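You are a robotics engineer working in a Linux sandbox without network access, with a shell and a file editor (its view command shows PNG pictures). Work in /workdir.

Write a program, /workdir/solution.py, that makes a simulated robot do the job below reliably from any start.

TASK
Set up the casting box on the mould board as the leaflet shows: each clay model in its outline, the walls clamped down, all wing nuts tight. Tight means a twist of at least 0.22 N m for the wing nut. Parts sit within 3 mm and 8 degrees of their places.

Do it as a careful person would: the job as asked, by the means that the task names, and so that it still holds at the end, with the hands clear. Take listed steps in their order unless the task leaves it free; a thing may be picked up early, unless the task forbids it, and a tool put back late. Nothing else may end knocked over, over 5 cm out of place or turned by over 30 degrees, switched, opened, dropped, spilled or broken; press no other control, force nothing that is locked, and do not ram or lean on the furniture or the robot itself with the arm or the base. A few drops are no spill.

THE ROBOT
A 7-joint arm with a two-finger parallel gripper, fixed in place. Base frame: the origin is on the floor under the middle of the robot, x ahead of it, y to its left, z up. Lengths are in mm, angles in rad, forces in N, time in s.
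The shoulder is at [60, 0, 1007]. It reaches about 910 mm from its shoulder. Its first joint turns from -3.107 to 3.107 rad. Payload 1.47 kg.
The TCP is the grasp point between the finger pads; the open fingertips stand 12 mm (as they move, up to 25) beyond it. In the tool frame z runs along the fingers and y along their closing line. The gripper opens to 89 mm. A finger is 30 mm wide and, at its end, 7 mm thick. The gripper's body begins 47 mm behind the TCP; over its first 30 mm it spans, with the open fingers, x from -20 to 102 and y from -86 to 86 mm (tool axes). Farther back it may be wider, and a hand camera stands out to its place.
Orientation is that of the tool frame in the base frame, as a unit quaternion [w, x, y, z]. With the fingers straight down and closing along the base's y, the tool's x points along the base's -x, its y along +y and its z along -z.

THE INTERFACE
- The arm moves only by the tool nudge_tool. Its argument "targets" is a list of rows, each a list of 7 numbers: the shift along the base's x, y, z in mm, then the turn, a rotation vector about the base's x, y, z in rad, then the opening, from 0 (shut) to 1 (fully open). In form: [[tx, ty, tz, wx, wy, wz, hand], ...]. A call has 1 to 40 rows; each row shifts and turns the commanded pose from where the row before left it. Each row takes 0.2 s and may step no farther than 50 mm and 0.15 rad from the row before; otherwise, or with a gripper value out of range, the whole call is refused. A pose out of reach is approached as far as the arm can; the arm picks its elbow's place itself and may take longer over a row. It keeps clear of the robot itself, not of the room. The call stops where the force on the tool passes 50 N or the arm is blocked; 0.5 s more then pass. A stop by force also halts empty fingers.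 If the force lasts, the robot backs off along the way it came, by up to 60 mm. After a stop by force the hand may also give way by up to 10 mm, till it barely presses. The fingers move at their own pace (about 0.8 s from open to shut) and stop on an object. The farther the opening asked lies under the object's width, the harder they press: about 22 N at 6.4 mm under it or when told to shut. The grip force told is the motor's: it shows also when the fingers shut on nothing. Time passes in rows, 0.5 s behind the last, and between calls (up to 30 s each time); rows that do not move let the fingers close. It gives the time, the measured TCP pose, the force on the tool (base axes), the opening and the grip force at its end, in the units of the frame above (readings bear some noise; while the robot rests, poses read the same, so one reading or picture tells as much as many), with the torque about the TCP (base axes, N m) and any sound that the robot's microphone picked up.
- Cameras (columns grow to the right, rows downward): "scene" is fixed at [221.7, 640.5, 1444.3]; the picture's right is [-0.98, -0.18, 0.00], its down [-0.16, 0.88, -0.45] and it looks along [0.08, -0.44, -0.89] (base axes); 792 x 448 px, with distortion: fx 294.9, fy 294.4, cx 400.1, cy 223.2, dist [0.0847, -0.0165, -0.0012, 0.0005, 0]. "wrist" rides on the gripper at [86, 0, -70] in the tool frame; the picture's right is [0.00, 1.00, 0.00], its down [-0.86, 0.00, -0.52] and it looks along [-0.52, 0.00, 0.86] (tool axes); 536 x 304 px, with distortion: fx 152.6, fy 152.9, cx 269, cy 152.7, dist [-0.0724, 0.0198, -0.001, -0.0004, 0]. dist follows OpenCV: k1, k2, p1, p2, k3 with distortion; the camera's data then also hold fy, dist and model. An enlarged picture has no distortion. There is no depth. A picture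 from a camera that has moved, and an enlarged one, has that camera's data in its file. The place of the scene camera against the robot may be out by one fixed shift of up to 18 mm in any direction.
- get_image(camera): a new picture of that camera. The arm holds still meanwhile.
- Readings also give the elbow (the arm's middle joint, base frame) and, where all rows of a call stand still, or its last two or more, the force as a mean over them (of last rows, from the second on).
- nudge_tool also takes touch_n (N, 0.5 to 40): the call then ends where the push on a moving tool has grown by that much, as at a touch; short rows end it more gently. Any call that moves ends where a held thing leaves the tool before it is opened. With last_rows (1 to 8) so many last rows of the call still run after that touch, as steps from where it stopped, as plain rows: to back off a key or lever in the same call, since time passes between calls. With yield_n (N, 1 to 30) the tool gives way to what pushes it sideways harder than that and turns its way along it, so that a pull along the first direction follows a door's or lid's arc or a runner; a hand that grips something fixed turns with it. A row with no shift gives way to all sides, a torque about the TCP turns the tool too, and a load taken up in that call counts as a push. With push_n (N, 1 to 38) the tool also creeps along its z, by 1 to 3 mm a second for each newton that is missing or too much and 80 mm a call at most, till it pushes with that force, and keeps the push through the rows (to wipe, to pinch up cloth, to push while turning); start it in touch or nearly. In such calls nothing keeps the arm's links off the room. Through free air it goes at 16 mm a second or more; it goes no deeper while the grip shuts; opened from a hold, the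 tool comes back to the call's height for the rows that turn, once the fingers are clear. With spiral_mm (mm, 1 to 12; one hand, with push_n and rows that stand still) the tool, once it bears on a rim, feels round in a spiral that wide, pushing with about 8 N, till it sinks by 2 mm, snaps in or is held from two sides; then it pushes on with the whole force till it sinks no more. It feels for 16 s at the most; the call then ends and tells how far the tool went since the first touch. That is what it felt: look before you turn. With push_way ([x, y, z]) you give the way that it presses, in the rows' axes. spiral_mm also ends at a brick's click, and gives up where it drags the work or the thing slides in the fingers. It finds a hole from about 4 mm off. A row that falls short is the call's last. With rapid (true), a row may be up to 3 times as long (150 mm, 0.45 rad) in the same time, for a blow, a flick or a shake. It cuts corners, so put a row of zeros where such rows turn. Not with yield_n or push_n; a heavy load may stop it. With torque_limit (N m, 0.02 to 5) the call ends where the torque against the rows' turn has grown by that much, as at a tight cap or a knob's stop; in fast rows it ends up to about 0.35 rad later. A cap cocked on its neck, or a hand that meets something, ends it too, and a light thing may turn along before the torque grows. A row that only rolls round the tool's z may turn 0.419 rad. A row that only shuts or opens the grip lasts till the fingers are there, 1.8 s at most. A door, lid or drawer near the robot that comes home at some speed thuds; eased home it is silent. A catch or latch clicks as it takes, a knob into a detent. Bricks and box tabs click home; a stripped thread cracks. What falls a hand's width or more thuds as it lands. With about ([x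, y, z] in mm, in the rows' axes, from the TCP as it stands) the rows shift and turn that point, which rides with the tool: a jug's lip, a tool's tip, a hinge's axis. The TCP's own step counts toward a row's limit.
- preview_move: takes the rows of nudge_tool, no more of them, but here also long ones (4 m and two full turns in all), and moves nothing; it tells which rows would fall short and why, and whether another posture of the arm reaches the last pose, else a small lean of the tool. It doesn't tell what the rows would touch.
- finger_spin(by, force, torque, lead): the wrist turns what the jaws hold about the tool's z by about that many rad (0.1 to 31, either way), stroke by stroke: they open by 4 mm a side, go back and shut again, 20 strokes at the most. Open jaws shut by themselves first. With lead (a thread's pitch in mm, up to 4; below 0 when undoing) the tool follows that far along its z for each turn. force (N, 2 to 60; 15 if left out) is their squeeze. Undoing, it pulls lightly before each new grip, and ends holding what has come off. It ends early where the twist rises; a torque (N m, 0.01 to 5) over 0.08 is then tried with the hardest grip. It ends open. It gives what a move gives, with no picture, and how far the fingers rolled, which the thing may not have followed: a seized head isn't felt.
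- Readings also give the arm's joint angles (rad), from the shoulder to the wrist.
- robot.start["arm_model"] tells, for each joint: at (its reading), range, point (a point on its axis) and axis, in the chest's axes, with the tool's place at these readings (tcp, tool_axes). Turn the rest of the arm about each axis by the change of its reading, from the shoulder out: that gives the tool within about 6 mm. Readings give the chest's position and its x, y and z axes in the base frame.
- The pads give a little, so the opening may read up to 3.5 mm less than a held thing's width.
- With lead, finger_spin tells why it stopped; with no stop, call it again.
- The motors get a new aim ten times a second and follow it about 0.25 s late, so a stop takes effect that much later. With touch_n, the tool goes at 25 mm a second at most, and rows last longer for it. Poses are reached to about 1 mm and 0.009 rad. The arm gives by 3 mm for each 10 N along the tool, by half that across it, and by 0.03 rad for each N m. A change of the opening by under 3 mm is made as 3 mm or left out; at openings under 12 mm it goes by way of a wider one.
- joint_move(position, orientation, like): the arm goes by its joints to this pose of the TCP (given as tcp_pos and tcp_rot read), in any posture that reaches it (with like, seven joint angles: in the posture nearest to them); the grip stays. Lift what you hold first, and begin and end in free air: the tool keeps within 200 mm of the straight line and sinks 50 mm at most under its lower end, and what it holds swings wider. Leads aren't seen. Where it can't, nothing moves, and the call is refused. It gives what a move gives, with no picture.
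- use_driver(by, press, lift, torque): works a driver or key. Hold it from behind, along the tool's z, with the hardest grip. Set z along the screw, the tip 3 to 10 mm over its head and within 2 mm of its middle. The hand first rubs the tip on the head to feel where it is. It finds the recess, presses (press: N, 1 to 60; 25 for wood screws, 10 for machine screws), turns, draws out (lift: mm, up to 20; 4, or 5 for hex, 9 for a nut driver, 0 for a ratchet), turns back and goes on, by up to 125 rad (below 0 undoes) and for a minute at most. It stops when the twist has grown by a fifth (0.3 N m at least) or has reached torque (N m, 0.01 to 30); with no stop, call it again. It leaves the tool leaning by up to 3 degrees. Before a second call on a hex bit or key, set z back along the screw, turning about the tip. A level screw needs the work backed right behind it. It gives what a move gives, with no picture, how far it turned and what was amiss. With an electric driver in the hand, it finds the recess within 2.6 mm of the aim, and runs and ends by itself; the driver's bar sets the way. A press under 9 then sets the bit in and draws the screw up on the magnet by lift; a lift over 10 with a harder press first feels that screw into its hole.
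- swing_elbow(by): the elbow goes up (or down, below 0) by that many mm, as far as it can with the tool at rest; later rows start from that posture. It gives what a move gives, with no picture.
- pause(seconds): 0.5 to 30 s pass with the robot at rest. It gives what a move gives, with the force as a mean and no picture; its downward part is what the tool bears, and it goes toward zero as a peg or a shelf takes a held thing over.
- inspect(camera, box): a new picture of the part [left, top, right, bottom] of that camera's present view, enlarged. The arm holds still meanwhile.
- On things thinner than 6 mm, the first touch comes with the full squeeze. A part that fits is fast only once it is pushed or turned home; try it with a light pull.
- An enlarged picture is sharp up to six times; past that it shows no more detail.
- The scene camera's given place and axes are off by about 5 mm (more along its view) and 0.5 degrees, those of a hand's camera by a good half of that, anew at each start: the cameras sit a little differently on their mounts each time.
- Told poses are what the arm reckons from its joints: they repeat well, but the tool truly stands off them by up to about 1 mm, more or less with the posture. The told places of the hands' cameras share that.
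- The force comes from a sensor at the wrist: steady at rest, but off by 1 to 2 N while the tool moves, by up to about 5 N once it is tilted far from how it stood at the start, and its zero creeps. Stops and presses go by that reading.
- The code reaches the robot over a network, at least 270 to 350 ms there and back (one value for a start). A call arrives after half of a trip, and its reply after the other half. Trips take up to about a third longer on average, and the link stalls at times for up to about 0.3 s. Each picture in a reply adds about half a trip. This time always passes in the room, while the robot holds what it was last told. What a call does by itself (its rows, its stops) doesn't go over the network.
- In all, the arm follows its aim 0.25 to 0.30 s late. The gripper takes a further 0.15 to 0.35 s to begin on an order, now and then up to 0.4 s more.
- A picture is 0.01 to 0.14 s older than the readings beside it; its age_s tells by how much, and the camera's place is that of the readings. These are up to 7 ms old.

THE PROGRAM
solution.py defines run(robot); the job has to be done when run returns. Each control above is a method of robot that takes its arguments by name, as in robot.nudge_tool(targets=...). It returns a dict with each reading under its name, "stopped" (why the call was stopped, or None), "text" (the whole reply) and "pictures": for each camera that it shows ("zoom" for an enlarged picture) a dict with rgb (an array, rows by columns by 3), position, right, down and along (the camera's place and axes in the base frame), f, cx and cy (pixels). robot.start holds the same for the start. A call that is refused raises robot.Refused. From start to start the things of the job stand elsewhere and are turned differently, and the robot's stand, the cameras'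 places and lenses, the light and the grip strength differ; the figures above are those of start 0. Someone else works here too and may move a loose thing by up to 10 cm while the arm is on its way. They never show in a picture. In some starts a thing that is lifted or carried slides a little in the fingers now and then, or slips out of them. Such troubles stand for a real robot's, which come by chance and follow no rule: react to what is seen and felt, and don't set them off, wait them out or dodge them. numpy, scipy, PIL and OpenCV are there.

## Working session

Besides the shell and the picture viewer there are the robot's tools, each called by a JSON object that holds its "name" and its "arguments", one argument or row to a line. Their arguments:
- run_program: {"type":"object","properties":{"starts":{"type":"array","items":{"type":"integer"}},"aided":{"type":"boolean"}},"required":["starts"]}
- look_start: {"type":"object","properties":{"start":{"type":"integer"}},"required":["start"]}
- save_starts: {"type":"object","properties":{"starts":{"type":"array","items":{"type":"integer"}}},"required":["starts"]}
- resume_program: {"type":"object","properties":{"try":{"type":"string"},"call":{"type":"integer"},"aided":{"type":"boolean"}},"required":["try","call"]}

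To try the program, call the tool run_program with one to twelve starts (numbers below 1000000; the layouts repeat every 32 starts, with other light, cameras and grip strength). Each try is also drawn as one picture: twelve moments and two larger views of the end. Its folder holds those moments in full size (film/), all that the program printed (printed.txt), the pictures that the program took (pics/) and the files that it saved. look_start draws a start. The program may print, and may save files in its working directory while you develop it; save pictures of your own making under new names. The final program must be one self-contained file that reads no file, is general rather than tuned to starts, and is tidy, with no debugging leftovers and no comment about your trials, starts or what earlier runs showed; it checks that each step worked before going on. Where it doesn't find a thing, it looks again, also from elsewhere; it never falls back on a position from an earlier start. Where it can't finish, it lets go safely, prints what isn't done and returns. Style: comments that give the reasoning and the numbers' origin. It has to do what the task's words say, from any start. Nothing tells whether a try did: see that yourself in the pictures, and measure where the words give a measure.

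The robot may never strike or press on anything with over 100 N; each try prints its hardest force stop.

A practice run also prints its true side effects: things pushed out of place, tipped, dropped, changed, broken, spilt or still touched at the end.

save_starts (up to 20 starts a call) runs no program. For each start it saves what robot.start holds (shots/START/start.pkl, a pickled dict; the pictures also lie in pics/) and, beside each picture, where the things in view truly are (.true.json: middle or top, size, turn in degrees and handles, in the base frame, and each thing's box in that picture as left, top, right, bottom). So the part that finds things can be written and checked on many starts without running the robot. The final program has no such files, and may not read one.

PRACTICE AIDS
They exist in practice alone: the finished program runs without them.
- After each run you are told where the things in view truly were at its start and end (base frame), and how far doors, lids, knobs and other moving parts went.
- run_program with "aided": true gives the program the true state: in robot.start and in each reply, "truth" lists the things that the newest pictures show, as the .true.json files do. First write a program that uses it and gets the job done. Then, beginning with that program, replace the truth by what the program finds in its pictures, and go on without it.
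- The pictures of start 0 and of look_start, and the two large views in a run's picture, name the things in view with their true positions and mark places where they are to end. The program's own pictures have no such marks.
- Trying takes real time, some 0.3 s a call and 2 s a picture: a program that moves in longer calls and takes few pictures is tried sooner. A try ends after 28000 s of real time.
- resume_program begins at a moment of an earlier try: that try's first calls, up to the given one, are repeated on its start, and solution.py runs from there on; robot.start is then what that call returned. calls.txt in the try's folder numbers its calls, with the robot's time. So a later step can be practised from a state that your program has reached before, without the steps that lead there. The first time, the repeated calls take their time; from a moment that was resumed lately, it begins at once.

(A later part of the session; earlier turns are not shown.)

```bash
cd /workdir && cat dev/p5.py dev/p6.py
```

```text
# ---------------------------------------------------------------------------
# What stands on the table, and how the hand can take it.
# ---------------------------------------------------------------------------
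# As an obstacle the leaflet is a stair, so that the hand may work close to its foot.
# The tub is given 12 mm more: it is seen from afar, and is as high as the hand's wide parts.
BULKS = {
    "leaflet": Shape([(rect(-210, 210, 126 * z / 269 - 97, 97), 0, z + 27) for z in range(0, 269, 27)], step=200),
    "tub": Shape([(oval(0, 0, 78.5), 0, 125)], step=200),
    **{name: Shape([(scale * p, 0, MODEL_THICK + relief) for p in pieces for scale, relief in ((1, 0), (0.8, RELIEF))],
                   step=50) for name, (_, pieces) in MODELS.items()},
}
ROBOT_COLUMN = Shape([(oval(0, 0, 80, sides=12), 0, 400)], step=200)
# A part that is tipped up this far, to about 30 degrees from upright, falls onto its foot.
# Tipped farther, the wrist would touch the table.
TIPPINGS = np.radians((65, 62, 59))
# For a quarter turn the hand first leans the other way; at 44 degrees the camera would touch the table.
HEAD_START, WALL_HEAD_START = np.radians((28, 40))


class Thing:
    def __init__(self, kind, T, askew=False):
        self.kind, self.shape, self.T, self.askew = kind, SHAPES[kind], T, askew
        self.bulk = BULKS.get(kind, self.shape)
        self.long = self.shape.radius > 60
        self.placed = False
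        self.bad_grasps = []    # the tool poses from which it wasn't got

    @property
    def centre(self):
        return apply(self.T, self.shape.middle)

    @property
    def foot(self):
        return apply(self.T, self.shape.vertices)[:, 2].min()

    def let_go(self, T, level):
        """Takes the pose in which it ends when it is let go at T on a level surface."""
        self.T = turned(T[:3, 3], righting(self.kind, T)) @ T
        self.T = shifted(self.T, UP * (level + RELIEF * face_down(self) - self.foot))


class Heights:
    """The highest top within a margin of each square millimetre of the table."""
    HALF = 1000

    def __init__(self, things, floor, margin):
        self.corner = floor[:2] - self.HALF
        self.map = np.full((2 * self.HALF,) * 2, floor[2], np.float32)
        prisms = [apply(T, corners) for shape, T in things for corners in shape.corners]
        for corners in sorted(prisms, key=lambda c: c[:, 2].max()):
            hull = np.round(16 * cv2.convexHull((corners[:, :2] - self.corner).astype(np.float32))).astype(np.int32)
            top = float(max(floor[2], corners[:, 2].max()))
            cv2.fillConvexPoly(self.map, hull, top, shift=4)
            cv2.polylines(self.map, [hull], True, top, int(2 * margin), shift=4)

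    def room(self, points):
        """How far the points could sink."""
        x, y = np.round(points[:, :2] - self.corner).astype(int).clip(0, 2 * self.HALF - 1).T
        return (points[:, 2] - self.map[y, x]).min()


class Bench:
    def __init__(self, board, shoulder):
        self.board, self.things, self.rack, self.clutter = board, [], [], []
        self.table = board[2, 3] - BOARD_THICK
        self.floor = np.r_[shoulder[:2], self.table]
        self.fixtures = [(BOARD, board), (PEGS, board)] + [(STUD, board @ flat(x, y, 0)) for x, y in STUDS]
        self.ground = box(BOARD.vertices, board, 0)[:, :2].astype(np.float32)

    def extend(self, points):
        """The table is known to be there where it is seen, where things have stood on it, and in between."""
        self.ground = cv2.convexHull(np.vstack([self.ground, points[:, :2]]).astype(np.float32))[:, 0]

    def on_table(self, points, margin):
        return all(cv2.pointPolygonTest(self.ground, (float(x), float(y)), True) > margin for x, y, _ in points)

    def on_board(self, thing):
        return (np.abs(apply(inv(self.board), thing.centre)[:2]) < BOARD_HALF).all()

    def loose(self, kind=None):
        return [t for t in self.things if not t.placed and t.kind in KIT and kind in (None, t.kind)]

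    def part_at(self, kind, place):
        """The part of this kind that has been put at a place on the board, or None."""
        goal = (self.board @ place)[:2, 3]
        return next((t for t in self.things if t.placed and t.kind == kind and np.linalg.norm(t.T[:2, 3] - goal) < 10),
                    None)

    def screens(self, without=None):
        return self.fixtures + [(t.shape, t.T) for t in self.things if t is not without]

    def heights(self, margin, without=None):
        things = [(t.bulk, t.T) for t in self.things if t is not without] + [(ROBOT_COLUMN, flat(*self.floor))]
        return Heights(self.fixtures + self.rack + self.clutter + things, self.floor, margin)


def closing_lines(thing):
    """Where level jaws meet the thing at two points straight across, so that it won't turn.

    Gives frames under the middle of those points, with y along the closing line, and the widths.
    """
    points = apply(thing.T, thing.shape.point)
    for turn in np.radians(np.arange(0, 360, 5)):
        frame = flat(*thing.centre[:2], thing.foot, yaw_of(thing.T) + turn)
        x, y, _ = apply(inv(frame), points).T
        a, b = np.meshgrid(x[y > y.max() - 0.25], x[y < y.min() + 0.25])
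        # Of the pairs that face each other within 5 degrees, the one nearest the thing's middle.
        middles = (a + b)[np.abs(a - b) < 0.09 * np.ptp(y)] / 2
        if len(middles) and np.ptp(y) < (55 if thing.long else 50):
            yield frame @ flat(middles[np.abs(middles).argmin()], (y.max() + y.min()) / 2, 0), np.ptp(y)


class Grasp:
    def __init__(self, thing, line, width, offset=0.0, lean=(0.0, 0.0), play=7.0):
        """offset: of the fingers along their width. lean: about tool x and y. play: of each open finger."""
        self.width, self.gap = width, width + 2 * play
        self.least, self.margin = width - 4, 2    # the narrowest sound grip, and the least room beside a finger
        T = line @ FINGERS_DOWN @ pose(turn=(*lean, 0)) @ pose((offset, 0, -tip_length(width)))
        lowest = apply(T, finger_points(round(width), round(self.gap)))[:, 2].min()
        self.T = shifted(T, UP * (line[2, 3] + tip_height(thing) - lowest))
        self.hold = inv(self.T) @ thing.T    # the thing's pose in the tool frame
        self.way = UP    # from where the hand comes
        # Narrow grips through the thing's middle, with the middle of the pads, hold best.
        astray = np.linalg.norm(line[:2, 3] - thing.centre[:2])
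        self.cost = width / 20 + astray / 4 + abs(offset) / thing.shape.radius * 2 + (7 - play) / 4

    def is_like(self, T):
        """Whether the jaws close within 30 mm and 0.3 rad of where they do with the tool at T."""
        return np.linalg.norm(self.T[:3, 3] - T[:3, 3]) < 30 and abs(self.T[:3, 1] @ T[:3, 1]) > np.cos(0.3)


def tip_height(thing):
    """How far over a thing's foot the fingertips end."""
    if thing.kind == "nut":
        return 3.0 if upright(thing) else 0.6    # a lying nut's lower wing is only 4 mm high
    if "wall" in thing.kind:
        return 30.0 if upright(thing) else 2.4    # above the rack's ribs
    if thing.kind in MODELS and not upright(thing):
        return 2.0 - RELIEF if face_down(thing) else 7.0
    return 1.2 if thing.kind == "washer" else 2.0


def upright(thing):
    return lean_of(thing.T) < 0.7    # a nut's balance point, on the rim of its foot, is at 40 degrees


def on_edge(thing):
    return "wall" in thing.kind and upright(thing)


def dipping(thing):
    return thing.kind == "nut" and lean_of(thing.T) > np.pi / 2 + NUT_DIP / 2


def face_down(thing):
    return thing.kind in MODELS and lean_of(thing.T) > 0.75 * np.pi


def placing_grasps(thing):
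    """Upright grasps from which the thing can go straight to its place."""
    if thing.kind == "nut":
        return hub_grasps(thing)
    # Long things are held a little toward the camera's end, which brings a slot or hole into its view.
    offsets = {"long wall": [15], "short wall": [15], "bar": [25]}.get(thing.kind, [0, 5, -5, 10, -10])
    return [Grasp(thing, line, width, offset, play=play) for line, width in closing_lines(thing)
            for offset in offsets for play in (7, 4)]


def hub_grasps(nut):
    """Grasps across a standing nut's hub, with its wings between the fingers: so it can't twist out of them."""
    return [Grasp(nut, flat(*nut.T[:2, 3], nut.foot, yaw_of(nut.T) + half), 2 * NUT_HUB, play=play)
            for half in (0, np.pi) for play in (7, 4)]


def tipping_grasps(thing):
    """Grasps from which a lying thing is tipped up about the closing line, the camera's side rising.

    What needs a full quarter turn is taken with the hand leaning the other way, and so with a finger's corner.
    """
    if face_down(thing):
        return [Grasp(thing, line, width, 2, (0, -HEAD_START), play)
                for line, width in closing_lines(thing) for play in (7, 4)]
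    x, y, _ = thing.T[:3, 2]

    def line(along, up):
        return flat(*apply(thing.T, (along, 0, up))[:2], thing.foot, np.arctan2(-y, -x))

    if thing.kind == "nut":    # by the wing ends, with the fingers' edge 8 mm from its foot
        return [Grasp(thing, line(0, 15.5), NUT_SPAN - 0.5, 10 if dipping(thing) else 8.5, play=play)
                for play in (7, 4)]
    if "wall" in thing.kind:    # by a tab, with one finger in the slot and 2 mm from the slot's end
        tab, up = thing.shape.vertices[:, 0].max() - TAB / 2, 27.0 if thing.kind == "long wall" else 9.6
        return [Grasp(thing, line(end * tab, up), TAB, 0, (0, -WALL_HEAD_START), (SLOT - 7) / 2) for end in (1, -1)]
    # What stands on its rim is taken across its breadth, with the fingers' edge.
    middle = flat(*thing.centre[:2], thing.foot, np.arctan2(-y, -x))
    across = apply(inv(middle) @ thing.T, thing.shape.vertices)[:, 1]
    middle = middle @ flat(0, (across.max() + across.min()) / 2, 0)
    return [Grasp(thing, middle @ flat(0, 0, 0, half), np.ptp(across), 11, play=play)
            for half in [0] + [np.pi] * (thing.kind == "washer") for play in (7, 4)]


def both_ways(along, across):
    """The turns about tool x and y that lean the hand by these angles about its closing line and across it."""
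    return {(a * across, b * along) for a in (1, -1) for b in (1, -1)}


def fetching_grasps(thing, along, across):
    """Any square grasps that lean by these angles."""
    lines, grasps = list(closing_lines(thing)), []
    if thing.kind == "nut" and not upright(thing):
        # Along its axis a lying nut is 21 mm wide, or 16 where the jaws meet only one wing and turn it.
        x, y, _ = thing.T[:3, 2]
        lines += [(flat(*thing.centre[:2], thing.foot, np.arctan2(y, x) + side * np.pi / 2), 18.5 + 2 * dipping(thing))
                  for side in (1, -1)]
    for line, width in lines:
        for lean in both_ways(along, across):
            if thing.long:
                offsets = [0, 40, -40] + [75, -75] * bool(across)
            else:    # a leaning finger reaches down with one corner only, so the thing is taken 3 mm from that
                offsets = [13 * np.sign(lean[1])] if along else [0, 6, -6, 12, -12]
            grasps += [Grasp(thing, line, width, offset, lean, play) for offset in offsets for play in (6, 3.5)]
    return grasps


def rough_grasps(thing, along, across):
    """Grasps of any part that stands out, for what lies hemmed in or askew: it may turn as the jaws shut."""
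    points, grasps = apply(thing.T, thing.shape.point), []
    stations, turns = (range(-90, 91, 15), (0, 180)) if thing.long else ([0], range(0, 360, 15))
    for station, turn in itertools.product(stations, np.radians(turns)):
        frame = flat(*thing.centre[:2], 0, yaw_of(thing.T) + turn) @ flat(station, 0, 0)
        x, y, z = (local := apply(inv(frame), points))[np.abs(local[:, 0]) < 25].T
        for tips in np.arange(z.min() + 1, z.max() - 3.5, 3):    # the pads need 3.5 mm to hold
            upper = z > tips - 1
            middle = [(v[upper].max() + v[upper].min()) / 2 for v in (x, y)]
            line, width = frame @ flat(*middle, tips - tip_height(thing)), np.ptp(y[upper])
            # Sides that don't face each other at one height tend to spring out of the jaws.
            skew = abs(z[upper][y[upper].argmax()] - z[upper][y[upper].argmin()]) / max(width, 4) * thing.askew
            for lean, play in itertools.product(both_ways(along, across), (5, 2)):
                for offset in [12 * np.sign(lean[1])] if along else [0] if thing.long else (0, 8, -8, 13, -13):
                    grasps.append(Grasp(thing, line, width, offset, lean, play))
                    grasps[-1].least, grasps[-1].margin = 3.0, 0
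                    grasps[-1].cost += 30 / (z.max() - tips) + 2 * min(skew, 1)
    turn = righting(thing.kind, thing.T)
    if thing.askew and np.linalg.norm(turn) < 0.7:    # so far the hand can tilt with it
        tilt = turned(thing.centre, -turn)
        for grasp in rough_grasps(Thing(thing.kind, inv(tilt) @ thing.T), along, across):
            grasp.T, grasp.way = tilt @ grasp.T, tilt[:3, 2]
            grasps.append(grasp)
    return grasps


# ---------------------------------------------------------------------------
# Looking and moving among the things.
# ---------------------------------------------------------------------------
# The camera's line to what it is aimed at, in the tool frame: nearly along the fingers and well clear of them.
SIGHT = np.array([-0.17, 0, 1])
WRIST_LIMIT = 2.75    # the joint ends at 3.05 and drifts by up to 0.3 against this angle


class NoWay(Failed):
    """A move wasn't begun."""


class FellShort(Failed):
    """The arm ended near its aim, but didn't reach it."""


class Worker:
    def __init__(self, robot):
        self.arm = Arm(robot)
        self.pictures = robot.start["pictures"]
        self.mount = inv(self.arm.T) @ told_camera(self.pictures["wrist"])
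        self.correction, self.white = np.eye(4), None
        self.ceiling = self.pictures["scene"]["position"][2] - 60    # under the scene camera and its boom
        self.bench = None
        self.elbow_play = 0.3    # each move lets the elbow drift sideways a little, which eats up reach
        self.held = self.hold = self.width = None    # the thing in the jaws, its pose there, its width

    def hand_points(self, T, gap):
        wrist = apply(flat(0, 0, 0, -self.arm.polar(T)[3]), WRIST_POINTS)
        return apply(T, np.vstack([body_points(round(gap)), wrist]))

    def moving_points(self, T):
        """Points all over the hand, with the tool at T, and over what it holds."""
        points = [self.hand_points(T, self.arm.gap), apply(T, finger_points(round(self.arm.gap))[::3])]
        return np.vstack(points + ([apply(T @ self.hold, self.held.shape.point)] if self.held else []))

    def headroom(self, T):
        """How far under the ceiling the hand is, where it comes within 170 mm of the scene camera's boom."""
        points, boom = self.hand_points(T, 0), np.array(self.pictures["scene"]["position"][:2])
        along = (points[:, :2] @ boom / (boom @ boom)).clip(0, 1)
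        near = np.linalg.norm(points[:, :2] - np.outer(along, boom), axis=1) < 170
        return self.ceiling - points[near, 2].max(initial=0)

    def reaches(self, T, in_passing=False):
        """Whether the arm gets to T with its wrist bent (a straight wrist may flip) and with headroom.

        Poses in passing have looser limits, so that there is a way between any two that are within the strict ones.
        """
        q, slack = self.arm.posture(T), float(in_passing)
        return (q is not None and q[5] > 0.33 - 0.13 * slack
                and abs(self.arm.polar(T)[3]) < WRIST_LIMIT + 0.1 + 0.05 * slack and self.headroom(T) > -20 * slack)

    def routes(self, start, target):
        """Up, across and down: level with the higher end first, and drawn in toward the robot if need be."""
        def over(T, z):
            poses = (shifted(T, UP * rise) for rise in np.arange(z - T[2, 3], 0, -15))
            return next(filter(self.reaches, poses), T)

        ends = [self.arm.polar(T) for T in (start, target)]
        low, high = sorted(end[2] for end in ends)
        for z in [*np.arange(high, max(high + 1, self.ceiling - 200), 15), *np.arange(high - 20, low, -20)]:
            first, last = over(start, z), over(target, z)
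            for radius in (np.inf, 620, 500, 380):
                if radius == np.inf or radius < max(end[1] for end in ends):
                    middle = [self.arm.cartesian([end[0], min(end[1], radius), z, *end[3:]]) for end in ends]
                    corners = [start, first, *middle, last, target]
                    yield [(a, b) for a, b in zip(corners, corners[1:]) if not np.allclose(a, b, atol=1e-3)]
        yield [(start, target)]

    def travel(self, target):
        """Goes to target by a way that keeps 12 mm beside and 10 mm above everything."""
        arm, heights = self.arm, self.bench.heights(12, self.held)

        def lift(T):    # straight up from a free pose is free
            return any(np.allclose(T[:2], end[:2], atol=1e-3) and T[2, 3] > end[2, 3] - 0.1
                       for end in (arm.aim, target))

        def free(T):    # it isn't known to 25 mm how far down a thing hangs that was taken askew
            return heights.room(self.moving_points(T)) > (35 if self.held and self.held.askew else 10)

        # A part is carried low for as far as the way is free, so that it stays near if it slips.
        level = arm.path(arm.aim, shifted(target, UP * (arm.aim[2, 3] - target[2, 3])), 14, 0.06) if self.held else []
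        routes = itertools.chain(([(arm.aim, start)] + legs for start in list(itertools.takewhile(free, level))[-2:-1]
                                  for legs in self.routes(start, target)), self.routes(arm.aim, target))
        for legs in routes:
            poses = [T for a, b in legs for T in arm.path(a, b, 14, 0.06) if not lift(T)]
            if all(map(free, poses)) and all(self.reaches(T, in_passing=True) for T in poses[::4]):
                # It also goes at half speed. The motors lag, so a row of rest keeps them from cutting a corner.
                step = 22 if self.held else 45
                arm.follow([T for a, b in legs for T in arm.path(a, b, step) + [b]], rest=1)
                return self.arrive(target)
        raise NoWay("there is no free way for the hand")

    def move(self, target, step=20.0):
        self.arm.move(target, step)
        self.arrive(target)

    def rise(self, height):
        self.move(shifted(self.arm.aim, UP * height), 15 if self.held else 30)

    def arrive(self, target):
        arm, stopped = self.arm, self.arm.stopped
        self.check_grip()
        distance, angle = arm.error(target)
        if stopped or distance > 5 or angle > 0.04:
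            arm.aim = arm.T
            if stopped:
                raise Failed(f"the arm didn't arrive ({stopped})")
            self.elbow_play = 0.1
            raise FellShort("the arm fell short")
        arm.settle()

    def lower(self, target, step, touch, way=UP):
        """Goes down in a line to target's height or until it touches; gives how far above that it ended."""
        arm, start = self.arm, self.arm.aim
        arm.move(shifted(start, way / way[2] * (target[2, 3] - start[2, 3])), step, touch_n=touch)
        if arm.stopped:    # a touch leaves the commanded pose on the line that it came down
            arm.aim = shifted(start, way / way[2] * (arm.T[2, 3] - start[2, 3]))
        self.check_grip()
        return arm.T[2, 3] - target[2, 3]

    def check_grip(self):
        arm, thing = self.arm, self.held
        if not thing:
            return
        thing.T = arm.T @ self.hold
        if arm.stopped and "force" not in arm.stopped:
            arm.set_gap(0)    # gives empty fingers the time to shut
        if arm.gap < 2.5:    # less than a nut's wing, the thinnest thing here
            fall = self.bench.heights(1, thing).room(apply(thing.T, thing.shape.vertices))
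            self.held, thing.T, thing.askew = None, shifted(thing.T, -UP * max(fall, 0)), True
            raise Failed(f"the {thing.kind} slipped out of the fingers")
        if arm.gap < self.width - 6 and not thing.askew:
            self.width = arm.gap
            raise Failed(f"the {thing.kind} has turned in the fingers")

    def look(self, points):
        """An enlarged picture from the hand camera that holds these points."""
        arm, camera = self.arm, self.arm.T @ self.mount
        lens = Picture({**self.pictures["wrist"], **dict(zip(("right", "down", "along", "position"), camera[:3].T))},
                       self.correction)
        size = np.array(lens.rgb.shape[1::-1])
        pixels = lens.project(points).clip(0, size)
        half = size / 2 * np.clip(((np.ptp(pixels, axis=0) + 4) / size).max(), 1 / 6, 1)
        middle = np.clip((pixels.min(0) + pixels.max(0)) / 2, half, size - half)
        reply = arm.robot.inspect(camera="wrist", box=[round(v) for v in (*(middle - half), *(middle + half))])
        # The fingers are drawn 1 mm wide of their places, lest they hide the edges that they touch.
        fingers = [(finger_shape(round(arm.gap + 2)), arm.T)]
        return Picture(reply["pictures"]["zoom"], self.correction, fingers, self.white)

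    def tool_pose(self, point, wrist, out=0.0, side=0.0):
        """The pose with the TCP at a point, leaning outward and sideways by these angles."""
        bearing, radius, z, *_ = self.arm.polar(flat(*point) @ FINGERS_DOWN)
        c, s = np.cos(bearing), np.sin(bearing)
        return self.arm.cartesian([bearing, radius, z, wrist, out * s + side * c, side * s - out * c])

    def view_pose(self, point, height, wrist, out=0.0, side=0.0):
        """The tool pose from which the camera looks at a point from that height above it."""
        T = self.tool_pose(point, wrist, out, side)
        ray = T[:3, :3] @ SIGHT
        return shifted(T, ray * height / ray[2] - T[:3, :3] @ self.mount[:3, 3])

    def go_to_view(self, point, height, wrist=0.0, out=0.0, side=0.0):
        """Travels to the free view of a point that is most like the one asked for."""
        arm, heights = self.arm, self.bench.heights(14)
        options = sorted(itertools.product((1, 0.87, 0.75, 1.25, 1.5), {wrist, 0, 1.2, -1.2, 2.3, -2.3},
                                           np.arange(-0.36, 0.9, 0.12)),
                         key=lambda o: abs(o[0] - 1) + abs(o[1] - wrist) / 2 + abs(o[2] - out))
        poses = (self.view_pose(point, height * scale, turn, lean, side) for scale, turn, lean in options)
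        free = (T for T in poses if heights.room(self.moving_points(T)) > 15 and self.reaches(T))
        for T in itertools.islice(free, 6):
            with contextlib.suppress(NoWay):
                with contextlib.suppress(FellShort):    # the picture is as good from near by
                    self.travel(T)
                if abs(arm.joints[2]) > self.elbow_play and not side and heights.room(self.moving_points(T)) > 40:
                    arm.straighten(T)
                return
        raise NoWay("there is no free place for the camera")
```

```bash
cd /workdir && cat dev/p7.py dev/p9.py
```

```text
# ---------------------------------------------------------------------------
# Knowing where things are.
# ---------------------------------------------------------------------------
RACK_FLOOR = 6.0    # the walls stand that far above the table
AS_LAID_OUT, ON_TABLE, ANY_LEVEL = range(3)    # how a thing that is looked for may lie
# How much of a part has to show its colour. Brass glints, and a washer is small and has a hole.
COLOUR_SHARE = {**dict.fromkeys(KIT, 0.55), "washer": 0.35, "nut": 0.15}
# The table is surveyed in tiles of 430 x 340 mm round the board; the second set lies across the first's seams.
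TILE_HALF = (215, 170)
TILES = ([(0, 250), (-400, 250), (-400, -60), (0, -60), (400, -60), (400, 280)],
         [(500, 100), (250, -100), (250, 150), (200, 300), (-200, 300), (-250, 100), (-250, -100), (-520, 100)])
# Large things are identified first, so that parts of them aren't taken for small ones.
SURVEY_ORDER = (["leaflet"], ["tub"], ["bar"], ["long wall"], ["short wall"], list(MODELS), ["nut"], ["washer"])


class Finder(Worker):
    def find_board(self):
        """Finds the board, and from several views of it the hand camera's true place."""
        arm = self.arm
        arm.set_gap(FULL_GAP)
        # The arm may start above the ceiling, with its wrist at the end stop and its elbow to one side.
        height = min(arm.T[2, 3], self.ceiling - 295)
        self.rise(height - arm.T[2, 3])
        arm.straighten(self.tool_pose(arm.T[:3, 3], 0))
        score, board = max((spot_board(Picture(data), arm.shoulder, 800) for data in self.pictures.values()),
                           key=lambda found: found[0])
        for bearing in (0.3, 1.0, -0.4, 1.7):
            if score > 0.6:
                self.bench = Bench(board, arm.shoulder)
                self.go_to_view(board[:3, 3], 260, out=0.12)
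                guesses = [board @ flat(0, 0, z, yaw + half) for z in range(-24, 25, 12)
                           for yaw in np.radians(range(-4, 5, 2)) for half in (0, np.pi)]
                picture = self.look(box(OUTLINES.point, board, 36))
                fit = fit_outlines(picture, guesses, 36)
                if fit.support > 0.7:
                    return self.calibrate(picture, fit.T)
            # The arm may hide the board: look again, with both cameras, with the arm elsewhere.
            arm.move(arm.cartesian([bearing, 380, height, 0, 0, 0]))
            views = [Picture(arm.robot.get_image(camera=name)["pictures"][name]) for name in self.pictures]
            score, board = max((spot_board(view, arm.shoulder, 800) for view in views), key=lambda found: found[0])
        raise Failed("the mould board wasn't found")

    def calibrate(self, picture, board):
        pictures, boards, self.white = [picture], [board], white_of(picture, board)
        board = flat(*board[:3, 3], yaw_of(board))
        self.bench = Bench(board, self.arm.shoulder)
        sideways = unit(np.cross(UP, board[:3, 3] - self.arm.shoulder))
        # Turning the wrist shows the camera's offset, leaning its height, and going sideways its roll.
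        for shift, wrist, out, side in ((0, 2.3, 0, 0), (0, 1.1, 0, 0.3), (140, 0, 0.1, 0), (0, 0, 0.4, 0),
                                        (-140, 0, 0.1, 0), (0, -1.1, 0, -0.3), (0, -2.3, 0, 0), (0, 0, -0.15, 0)):
            T = self.view_pose(board[:3, 3] + shift * sideways, 215, wrist, out, side)
            if not self.reaches(T):
                continue
            with contextlib.suppress(NoWay):
                self.travel(T)
                picture = self.look(box(OUTLINES.point, board, 12))
                fit = fit_outlines(picture, [shifted(board, UP * z) for z in (-5, 0, 5)], 15)
                if fit.support > 0.7:
                    pictures.append(picture)
                    boards.append(fit.T)
        self.correction, board, scatter = calibrate(pictures, boards)
        if len(pictures) < 4 or scatter > 0.8:
            raise Failed("the views of the board don't agree")
        self.bench = Bench(board, self.arm.shoulder)

    def missing(self):
        wanted = {"leaflet": 1, "tub": 1, **{kind: len(places) for kind, places in KIT.items()}}
        kinds = [thing.kind for thing in self.bench.things]
        return [kind for kind, count in wanted.items() for _ in range(count - kinds.count(kind))]

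    def levels(self, kind, where):
        """The heights at which a kind of thing is looked for."""
        table, board = self.bench.table, self.bench.board[2, 3]
        levels = [table + RACK_FLOOR] * ("wall" in kind) + [table]
        if where == ANY_LEVEL and kind in KIT:
            levels += {board, board + KIT[kind][0][2, 3] + THREAD_START * (kind == "nut"),
                       board + WALL_TOP * (kind == "short wall")}
        return levels

    def identify(self, pictures, frame, half, kinds, keep, least, where, without=None):
        """Things of these kinds that the pictures show beside the known ones, the clearest first."""
        bench, heights, found = self.bench, self.bench.heights(1, without), []
        for level in self.levels(kinds[0], where):
            search = Search(pictures, shifted(frame, UP * (level - frame[2, 3])), half, bench.screens(without))
            for kind, rests in itertools.product(kinds, (RESTS, FALLEN, AWKWARD)[:where + 1]):
                for merit, T, picture in search.find(kind, rests.get(kind, []), keep):
                    thing = Thing(kind, T, rests is AWKWARD)
                    buried = bench.on_board(thing) and level + 8 < bench.board[2, 3]
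                    gap = heights.room(apply(T, thing.shape.point))
                    floating = gap > (RACK_FLOOR if on_edge(thing) else RELIEF) + 0.5
                    if "wall" in kind and rests is not RESTS:    # its few straight edges match in many ways
                        merit -= 0.1
                    if kind in KIT and colour_share(picture, kind, T, search.known) < COLOUR_SHARE[kind]:
                        merit -= 0.35
                    # The tub's outline is so plain that a part of it is enough.
                    if merit > (0.55 if kind == "tub" else least) and not buried and not floating:
                        if self.is_genuine(thing, picture):
                            found.append((merit, thing))
        return [thing for _, thing in sorted(found, key=lambda f: -f[0])]

    def patches(self, pictures, frame, half, kind, without=None):
        bench, family = self.bench, kind.split()[-1]
        things = [t for t in bench.things if t is not without]
        alike = [t for t in things if t.kind.endswith(family) or t.kind not in KIT]    # the leaflet shows them all
        board, pegs, *studs = bench.fixtures
        table = Shape([(bench.ground, -1, 0)], step=2000), flat(0, 0, bench.table)
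        return Patches(kind, pictures, frame, half, [table, board],
                       [(t.shape, t.T) for t in alike] + bench.rack * (family == "wall") + studs * (kind == "washer"),
                       [(t.shape, t.T) for t in things if t not in alike] + bench.rack + [pegs] + studs)

    def is_genuine(self, model, picture):
        """Whether a model is no empty outline, which shows its pegs, and is the right way up: a back shows holes.

        Pegs and holes are darker than their surroundings by a tenth or more.
        """
        if model.kind not in MODELS:
            return True
        sight = unit(model.centre - picture.eye)
        for name in MODELS:
            place = self.bench.board @ KIT[name][0] @ flat(0, 0, 4)
            if (np.linalg.norm(np.cross(sight, place[:3, 3] - picture.eye)) < 8
                    and peg_tone(picture, name, place) < 0.94):
                return False
        if upright(model):
            return peg_tone(picture, model.kind, model.T @ OVERTURNED) > 0.88
        return not face_down(model) or peg_tone(picture, model.kind, model.T) < 0.88

    def survey(self, tiles, where=AS_LAID_OUT):
        """Looks the table over for whatever isn't on the bench's list."""
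        bench, pictures, frame, half = self.bench, [], self.bench.board @ flat(0, 130, -BOARD_THICK), (660, 375)
        for x, y in tiles:
            tile = bench.board @ flat(x, y, -BOARD_THICK)
            with contextlib.suppress(NoWay):
                self.go_to_view(tile[:3, 3], 300, out=0.36)
                pictures.append(self.look(apply(tile, np.c_[rect(-1, 1, -1, 1) * TILE_HALF, np.zeros(4)])))
        if not pictures:
            raise Failed("the camera can't be brought over the table")
        views = [plan_view(picture, coloured(picture, "table") - 0.5, frame, half, 5) for picture in pictures]
        y, x = np.nonzero(ndimage.binary_opening(sum(colour * seen ** 2 for colour, seen in views) > 0, iterations=4))
        bench.extend(apply(frame, 5 * np.c_[x, y, 0 * x] - (*half, 0)))
        for group in SURVEY_ORDER:
            missing = [kind for kind in self.missing() if kind in group]
            if missing:
                keep = 4 + 2 * missing.count(missing[0])
                for thing in self.identify(pictures, frame, half, sorted(set(missing)), keep, 0.72, where):
                    if thing.kind in self.missing() and self.fits_in(thing):
                        bench.things.append(thing)
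                        bench.extend(apply(thing.T, thing.shape.vertices))
        for kind in set(self.missing()) & set(KIT) if where == ANY_LEVEL else []:
            for spot in self.patches(pictures, frame, half, kind).spots()[:1]:
                bench.things.append(Thing(kind, flat(*spot) @ pose(-SHAPES[kind].middle), askew=True))
        walls = [thing for thing in bench.loose() if "wall" in thing.kind]
        if walls and not bench.rack:
            x, y, _ = np.mean([wall.centre for wall in walls], axis=0)
            bench.rack = [(RACK, flat(x, y, bench.table, yaw_of(walls[0].T)))]

    def fits_in(self, thing):
        """Whether a newly found thing has its place to itself."""
        x, y, _ = apply(inv(thing.T), self.bench.board[:3, 3])
        if thing.kind == "leaflet" and (-y < abs(x) or apply(inv(self.bench.board), thing.centre)[1] < 0):
            return False    # it stands behind the board and faces it; elsewhere a table's corner looks the same
        inner = apply(thing.T, thing.shape.middle + 0.8 * (thing.shape.point - thing.shape.middle))
        return not any(other.shape.holds(apply(inv(other.T), inner)).any() for other in self.bench.things)

    def locate(self, thing):
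        """Brings a thing's pose up to date by a close look; if it has gone, by wider looks and from other sides."""
        frame, tried = flat(*thing.centre), []
        if not thing.askew and not thing.bad_grasps:
            wrist = wrap(self.arm.polar(thing.T @ FINGERS_DOWN)[3] + np.pi / 2, np.pi) if thing.long else 0.0
            self.go_to_view(thing.centre, 210 if thing.long else 150, wrist)
            picture = self.look(box(thing.shape.vertices, thing.T, 22))
            half = [thing.shape.radius + 22] * 2
            for match in self.identify([picture], frame, half, [thing.kind], 4, 0.9, ON_TABLE, thing)[:1]:
                thing.T = match.T
                return True
        half = [thing.shape.radius + 160] * 2
        for wrist in (0, 1.5, -1.5):
            self.go_to_view(thing.centre, 260, wrist)
            picture = self.look(box(thing.shape.vertices, thing.T, 160))
            matches = self.identify([picture], frame, half, [thing.kind], 6, 0.8, ANY_LEVEL, thing)
            spots = self.patches([picture], frame, np.add(half, 100), thing.kind, thing).spots()
            for spot in [match.centre for match in matches[:1]] + spots[:2] + [thing.centre]:
                if all(np.linalg.norm(spot - other) > 20 for other in tried):
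                    tried.append(spot)
                    if self.examine(thing, spot):
                        return True
        return False

    def examine(self, thing, spot):
        """Looks at a spot from three sides, which tells heights and tilts; says whether the thing lies there."""
        kind, shape, frame, pictures = thing.kind, thing.shape, flat(*spot), []
        reach = np.array((70, 70, 45) if thing.long else (20, 20, 30))
        # The view ends 24 degrees beyond its aim, which is too little for a long thing.
        aim = spot + 50 * thing.long * unit((spot - self.bench.floor) * (1, 1, 0))
        for out, side in ((0, 0), (0.25, 0.35), (0.25, -0.35)):
            with contextlib.suppress(NoWay):
                self.go_to_view(aim, 240 if thing.long else 150, 0, out, side)
                pictures.append(self.look(box(np.zeros((1, 3)), frame, (shape.radius + 25, shape.radius + 25, 20))))
        if len(pictures) < 2:
            return False
        half, screens = reach[:2] + shape.radius + 15, self.bench.screens(thing)
        poses = [match.T for match in self.identify(pictures, frame, half, [kind], 4, 0.75, ANY_LEVEL, thing)[:4]]
        patches, found = self.patches(pictures, frame, half, kind, thing), []
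        poses += [patches.fit(reach)] if patches.spots() else []
        # An outline hardly tells which way round a thing lies, so each is also tried turned over about its axes.
        for T, axis in itertools.product(poses, np.eye(4, 3)):
            fit = refine(shape, T @ turned(shape.middle, np.pi * axis), pictures, (3, 3, 3, 0.1, 0.1, 0.1),
                         screens=screens)
            # The true thing gets 0.85 to 1.4, a look-alike up to 0.65. In a tie the upright one wins.
            merit = fit.support + patches.covered(fit.T).mean() / 2 + 0.02 * fit.T[2, 2]
            in_view = fit.count > len(shape.edges_from(apply(inv(fit.T), pictures[0].eye)))    # one full view's worth
            if in_view and fit.support > 0.45 and merit > 0.72 and self.is_genuine(Thing(kind, fit.T), pictures[0]):
                found.append((merit, fit.T))
        if found:
            self.lay(thing, max(found, key=lambda f: f[0])[1])
        return bool(found)

    def lay(self, thing, T):
        """Takes a freely fitted pose. That is good to 2.5 mm, so a rest within this distance is the true pose."""
        if thing.kind in TWO_FACED and T[2, 2] < 0:
            T = T @ turned(thing.shape.middle, (np.pi, 0, 0))
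        thing.T = T
        levels = [level for level in self.levels(thing.kind, ANY_LEVEL) if -2.5 < thing.foot - level < 3.5]
        thing.let_go(T, (levels + [thing.foot])[0])
        moved = np.linalg.norm(apply(thing.T - T, thing.shape.vertices), axis=1).max()
        thing.askew = bool(moved > 2.5 + RELIEF * face_down(thing))
        if thing.askew:
            thing.T = T

    def find(self, kind, near):
        """A loose thing of this kind, freshly located."""
        bench, surveys = self.bench, list(TILES)
        while bench.loose(kind) or surveys:
            # What lies on the board is in the way. What has been missed twice waits until its fellows are gone.
            for thing in sorted(bench.loose(kind), key=lambda t: (len(t.bad_grasps) // 2, not bench.on_board(t),
                                                                  not upright(t), np.linalg.norm(t.centre - near)))[:1]:
                if self.locate(thing):
                    return thing
                bench.things.remove(thing)
            if surveys:
                self.survey(surveys.pop(0), ANY_LEVEL)
        raise Failed(f"no {kind} is to be found")


# ---------------------------------------------------------------------------
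# The wing nuts, and the job as a whole.
# ---------------------------------------------------------------------------
SNUG, TIGHT = 0.15, 0.4    # N m; the job asks for 0.22, and the wrist's reading is good to 0.04
# How near to its place, in shifts and turns, a washer or nut has to be seen to count as being on its stud.
ARRIVED = dict.fromkeys(("washer", "nut"), (3, 3, 4, 0.1, 0.1, np.pi))
TWIST_RATE = 8.0    # N m for each rad that the hand turns against a seated nut (it feels like 6 to 10)


class Job(Fitter):
    clamped = False
    shaken = False    # whether there has been trouble since the last review

    def grip_nut(self, nut, way=1):
        """The tool pose that takes a nut on its stud by the hub, with the wrist wound back for a turn this way."""
        return min((grasp.T for grasp in hub_grasps(nut)),
                   key=lambda T: (way * self.arm.polar(T)[3] + WRIST_LIMIT) % (2 * np.pi))

    def regrip(self, nut, way=1):
        """Opens past the wings, winds the wrist back and shuts again."""
        arm, T = self.arm, self.grip_nut(nut, way)
        back = arm.polar(arm.aim)[3] - arm.polar(T)[3]
        count = int(abs(back) / 0.4) + 1    # a row that only rolls may turn 0.419 rad
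        steps = [STILL, difference(T @ flat(0, 0, 0, back), arm.aim, np.eye(3))]
        steps += [np.r_[0, 0, 0, 0, 0, back / count]] * count + [STILL] * 2
        arm.rows(steps + [STILL] * 2, [NUT_SPAN + 10] * len(steps) + [0] * 2)
        if arm.stopped or abs(arm.gap - 2 * NUT_HUB) > 4:
            raise Failed("the jaws didn't get hold of a nut on its stud")
        self.hold = inv(T) @ nut.T

    def turn_nut(self, nut, angle, pace, **options):
        """Turns the gripped nut down its thread (up, below 0), in strokes; says whether the twist stopped it."""
        arm, way = self.arm, np.sign(angle)
        while way * angle > 0.01:
            stroke = min(way * angle, WRIST_LIMIT - way * arm.polar(arm.aim)[3])
            if stroke < min(way * angle, 1.0):
                self.regrip(nut, way)
                continue
            start, wrist = arm.aim @ self.hold, arm.polar(arm.aim)[3]
            turns = way * np.linspace(0, stroke, int(stroke / pace) + 2)[1:]
            arm.follow([start @ flat(0, 0, -PITCH * a / 2 / np.pi, -a) @ inv(self.hold) for a in turns], **options)
            done = arm.polar(arm.aim)[3] - wrist
            nut.T = nut.T @ flat(0, 0, -PITCH * done / 2 / np.pi, -done)
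            if arm.stopped:
                return True
            angle -= done
        return False

    def reach_nut(self, nut):
        """Looks how a nut stands on its stud, and brings the open jaws down beside the flats of its wings."""
        self.arm.set_gap(NUT_SPAN + 10)
        self.travel(shifted(self.grip_nut(nut), UP * 32))
        picture, screens = self.look(box(nut.shape.vertices, nut.T, 14)), self.bench.screens(nut)
        poses = [nut.T @ flat(0, 0, 0, yaw) for yaw in np.arange(-1.6, 1.6, 0.08)]
        fit = max((refine(nut.shape, T, [picture], (0.4, 0.4, 2, 0.003, 0.003, 0.1), screens=screens)
                   for T in sweep(nut.shape, poses, grid(UP, UP, 8, 0, 1), [picture], 0.7, screens)),
                  key=lambda fit: fit.support)
        if fit.support < 0.5:
            nut.T = nut.T @ flat(0, 0, 0, 1.0)    # so that the next look comes from another side
            raise Failed("a nut isn't seen on its stud")
        nut.T = flat(*nut.T[:2, 3], fit.T[2, 3], yaw_of(fit.T))
        if self.lower(self.grip_nut(nut), 4, 4) > 2.5:
            raise Failed("a finger met something beside a nut")

    def screw_on(self, place):
        """Starts a nut that rests on its stud's thread, and runs it down to 1 mm above its washer."""
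        arm, nut, seat = self.arm, self.bench.part_at("nut", place), (self.bench.board @ place)[2, 3]
        self.reach_nut(nut)
        nut.T[2, 3] = min(nut.T[2, 3], seat + THREAD_START)
        for _ in range(6):
            self.regrip(nut)
            # The arm gives by 2.5 mm under 5 N: so much it presses while turning, and then pulls.
            arm.move(shifted(arm.aim, -UP * 2.5))
            self.turn_nut(nut, WRIST_LIMIT - arm.polar(arm.aim)[3], 0.14, torque_limit=SNUG)
            low = arm.T[2, 3]
            arm.move(shifted(arm.aim, UP * 5.5))
            caught = arm.T[2, 3] - low < 1.5
            arm.move(shifted(arm.aim, UP * (low - arm.aim[2, 3])))
            nut.T[2, 3] = (arm.aim @ self.hold)[2, 3]
            if caught:
                self.turn_nut(nut, max(0, nut.T[2, 3] - seat - 1) / PITCH * 2 * np.pi, 0.4, torque_limit=SNUG)
                self.release(8)
                return True
        raise Failed("a nut doesn't take the thread")

    def tighten(self, place, twist, undo=0.0):
        """Turns a nut until it withstands a twist while the hand rests, and then back by undo.

        The jaws take the hub, and when that slips they come up against the flats of the wings.
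        """
        arm, nut, seat = self.arm, self.bench.part_at("nut", place), (self.bench.board @ place)[2, 3]
        self.reach_nut(nut)
        zero = arm.torque[2]
        self.regrip(nut)
        for _ in range(120):    # the bar gives: the last 0.3 N m may take 2 rad
            felt = arm.torque[2] - zero
            if felt >= twist or nut.T[2, 3] < seat - 3:
                break
            if felt < 0.05 and not self.turn_nut(nut, np.pi, 0.1, torque_limit=0.13):
                continue
            # A stop lets the twist go again, so the rest is done in steps that can't overshoot by much.
            self.turn_nut(nut, (twist + 0.1 - felt) / TWIST_RATE, 0.04)
        if felt < twist:
            raise Failed("a nut turns on without getting tight")
        if nut.T[2, 3] > seat + 3:    # a picture tells the height within 1.2 mm
            raise Failed("a nut has jammed above its washer")
        if undo:
            self.turn_nut(nut, -undo, 0.14)
        self.release(8)
        return True

    def clamp(self):
        """Tightens the two nuts of each bar by turns.

        A bar rocks on its wall: the first nut levers the far end up until the second nut stops it.
        So the first is eased again, by the 0.8 rad that the wings have between the jaws and 1 rad
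        more, which lets the second bring the bar down level. The last round proves that all four hold.
        """
        places = KIT["nut"]
        for first, second in (places[::2], places[1::2]):
            self.persist(self.tighten, first, SNUG, 1.8)
            for place in (second, first):
                self.persist(self.tighten, place, TIGHT)
        for place in places[::-1]:
            self.persist(self.tighten, place, TIGHT)
        self.clamped = True

    def install(self, kind, place):
        """Takes a part one step toward its place; says whether it is there."""
        if self.bench.part_at(kind, place):
            return True
        goals = self.goals(kind)
        thing = self.find(kind, goals[0][:3, 3])
        offs = np.abs([difference(thing.T, goal, np.eye(3)) for goal in goals])
        if not thing.askew and (offs < ARRIVED.get(kind, (1.5, 1.5, 1.5, 0.03, 0.03, 0.07))).all(1).any():
            thing.T, thing.placed = flat(*goals[0][:3, 3], yaw_of(thing.T)), True    # it has dropped into its place
            return True
        if self.shaken and not self.bench.on_board(thing) and not self.review():
            return False
        grasp, goal = self.plan(thing) or (None, None)
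        if not grasp:
            self.make_way(thing)
        elif goal is None:
            self.stand_up(thing, grasp)
        else:
            self.pick(thing, grasp)
            self.seat(goal)
            thing.T = goal
            self.release(rise=100 if thing.long else 60)
            if not self.sits(thing):
                thing.askew = True
                raise Failed(f"the {kind} isn't seen in its place")
            thing.placed = True
        return thing.placed

    def persist(self, step, *arguments):
        """Repeats a step until it says that it is done, freeing the hand after any trouble."""
        trouble = None
        for _ in range(20):
            try:
                if trouble:
                    self.clear_hand()
                    trouble = None
                if step(*arguments):
                    return
            except Failed as failure:
                trouble, self.shaken = failure, True
                print(f"Trying again: {trouble}.")
        raise trouble or Failed("a part can't be brought to where the hand can take it")

    def assemble(self, kinds):
        for kind in kinds:
            for place in KIT[kind]:
                self.persist(self.install, kind, place)
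                if kind == "nut":
                    self.persist(self.screw_on, place)

    def review(self):
        """Says whether the parts that a knock can shift are still in their places; any that isn't is put back."""
        bench, self.shaken = self.bench, False
        locked = any(bench.part_at("short wall", place) for place in KIT["short wall"])
        parts = [(kind, place, bench.part_at(kind, place))
                 for kind in list(MODELS) + ["long wall"] * (not locked) for place in KIT[kind]]
        self.arm.set_gap(FULL_GAP)
        self.go_to_view(bench.board[:3, 3], 230, out=0.17)
        picture = self.look(box(OUTLINES.point, bench.board, 12))
        strays = [(kind, place, part) for kind, place, part in parts
                  if part and not self.sits(part, None if part.long else picture)]
        for _, _, part in strays:
            part.placed, part.askew = False, True
        for kind, place, _ in strays:
            self.persist(self.install, kind, place)
        return not strays

    def run(self):
        self.find_board()
        for tiles in TILES:
            if self.missing():
                self.survey(tiles)
        self.assemble(MODELS)
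        self.persist(self.review)
        self.assemble(KIT)
        self.clamp()
        self.persist(self.review)    # this also leaves the open hand well above the box

    def give_up(self, trouble):
        """Lets go safely and tells what is left to do."""
        left = ["everything"]
        if self.bench:
            with contextlib.suppress(Failed):
                self.clear_hand()
            if self.held:    # there was no way to a free spot: it goes down gently where it is
                with contextlib.suppress(Failed):
                    self.lower(flat(0, 0, self.bench.table), 4, 3)
                    self.release()
            counts = {kind: sum(not self.bench.part_at(kind, place) for place in KIT[kind]) for kind in KIT}
            left = [f"placing {count} x {kind}" for kind, count in counts.items() if count]
            left += ["tightening the nuts"] * (not self.clamped)
        print(f"Stopped, because {trouble}. Not done: {', '.join(left) or 'the last check'}.")


def run(robot):
    job = Job(robot)
    try:
        job.run()
        print("The casting box is set up and clamped.")
    except Failed as trouble:
        job.give_up(trouble)
```

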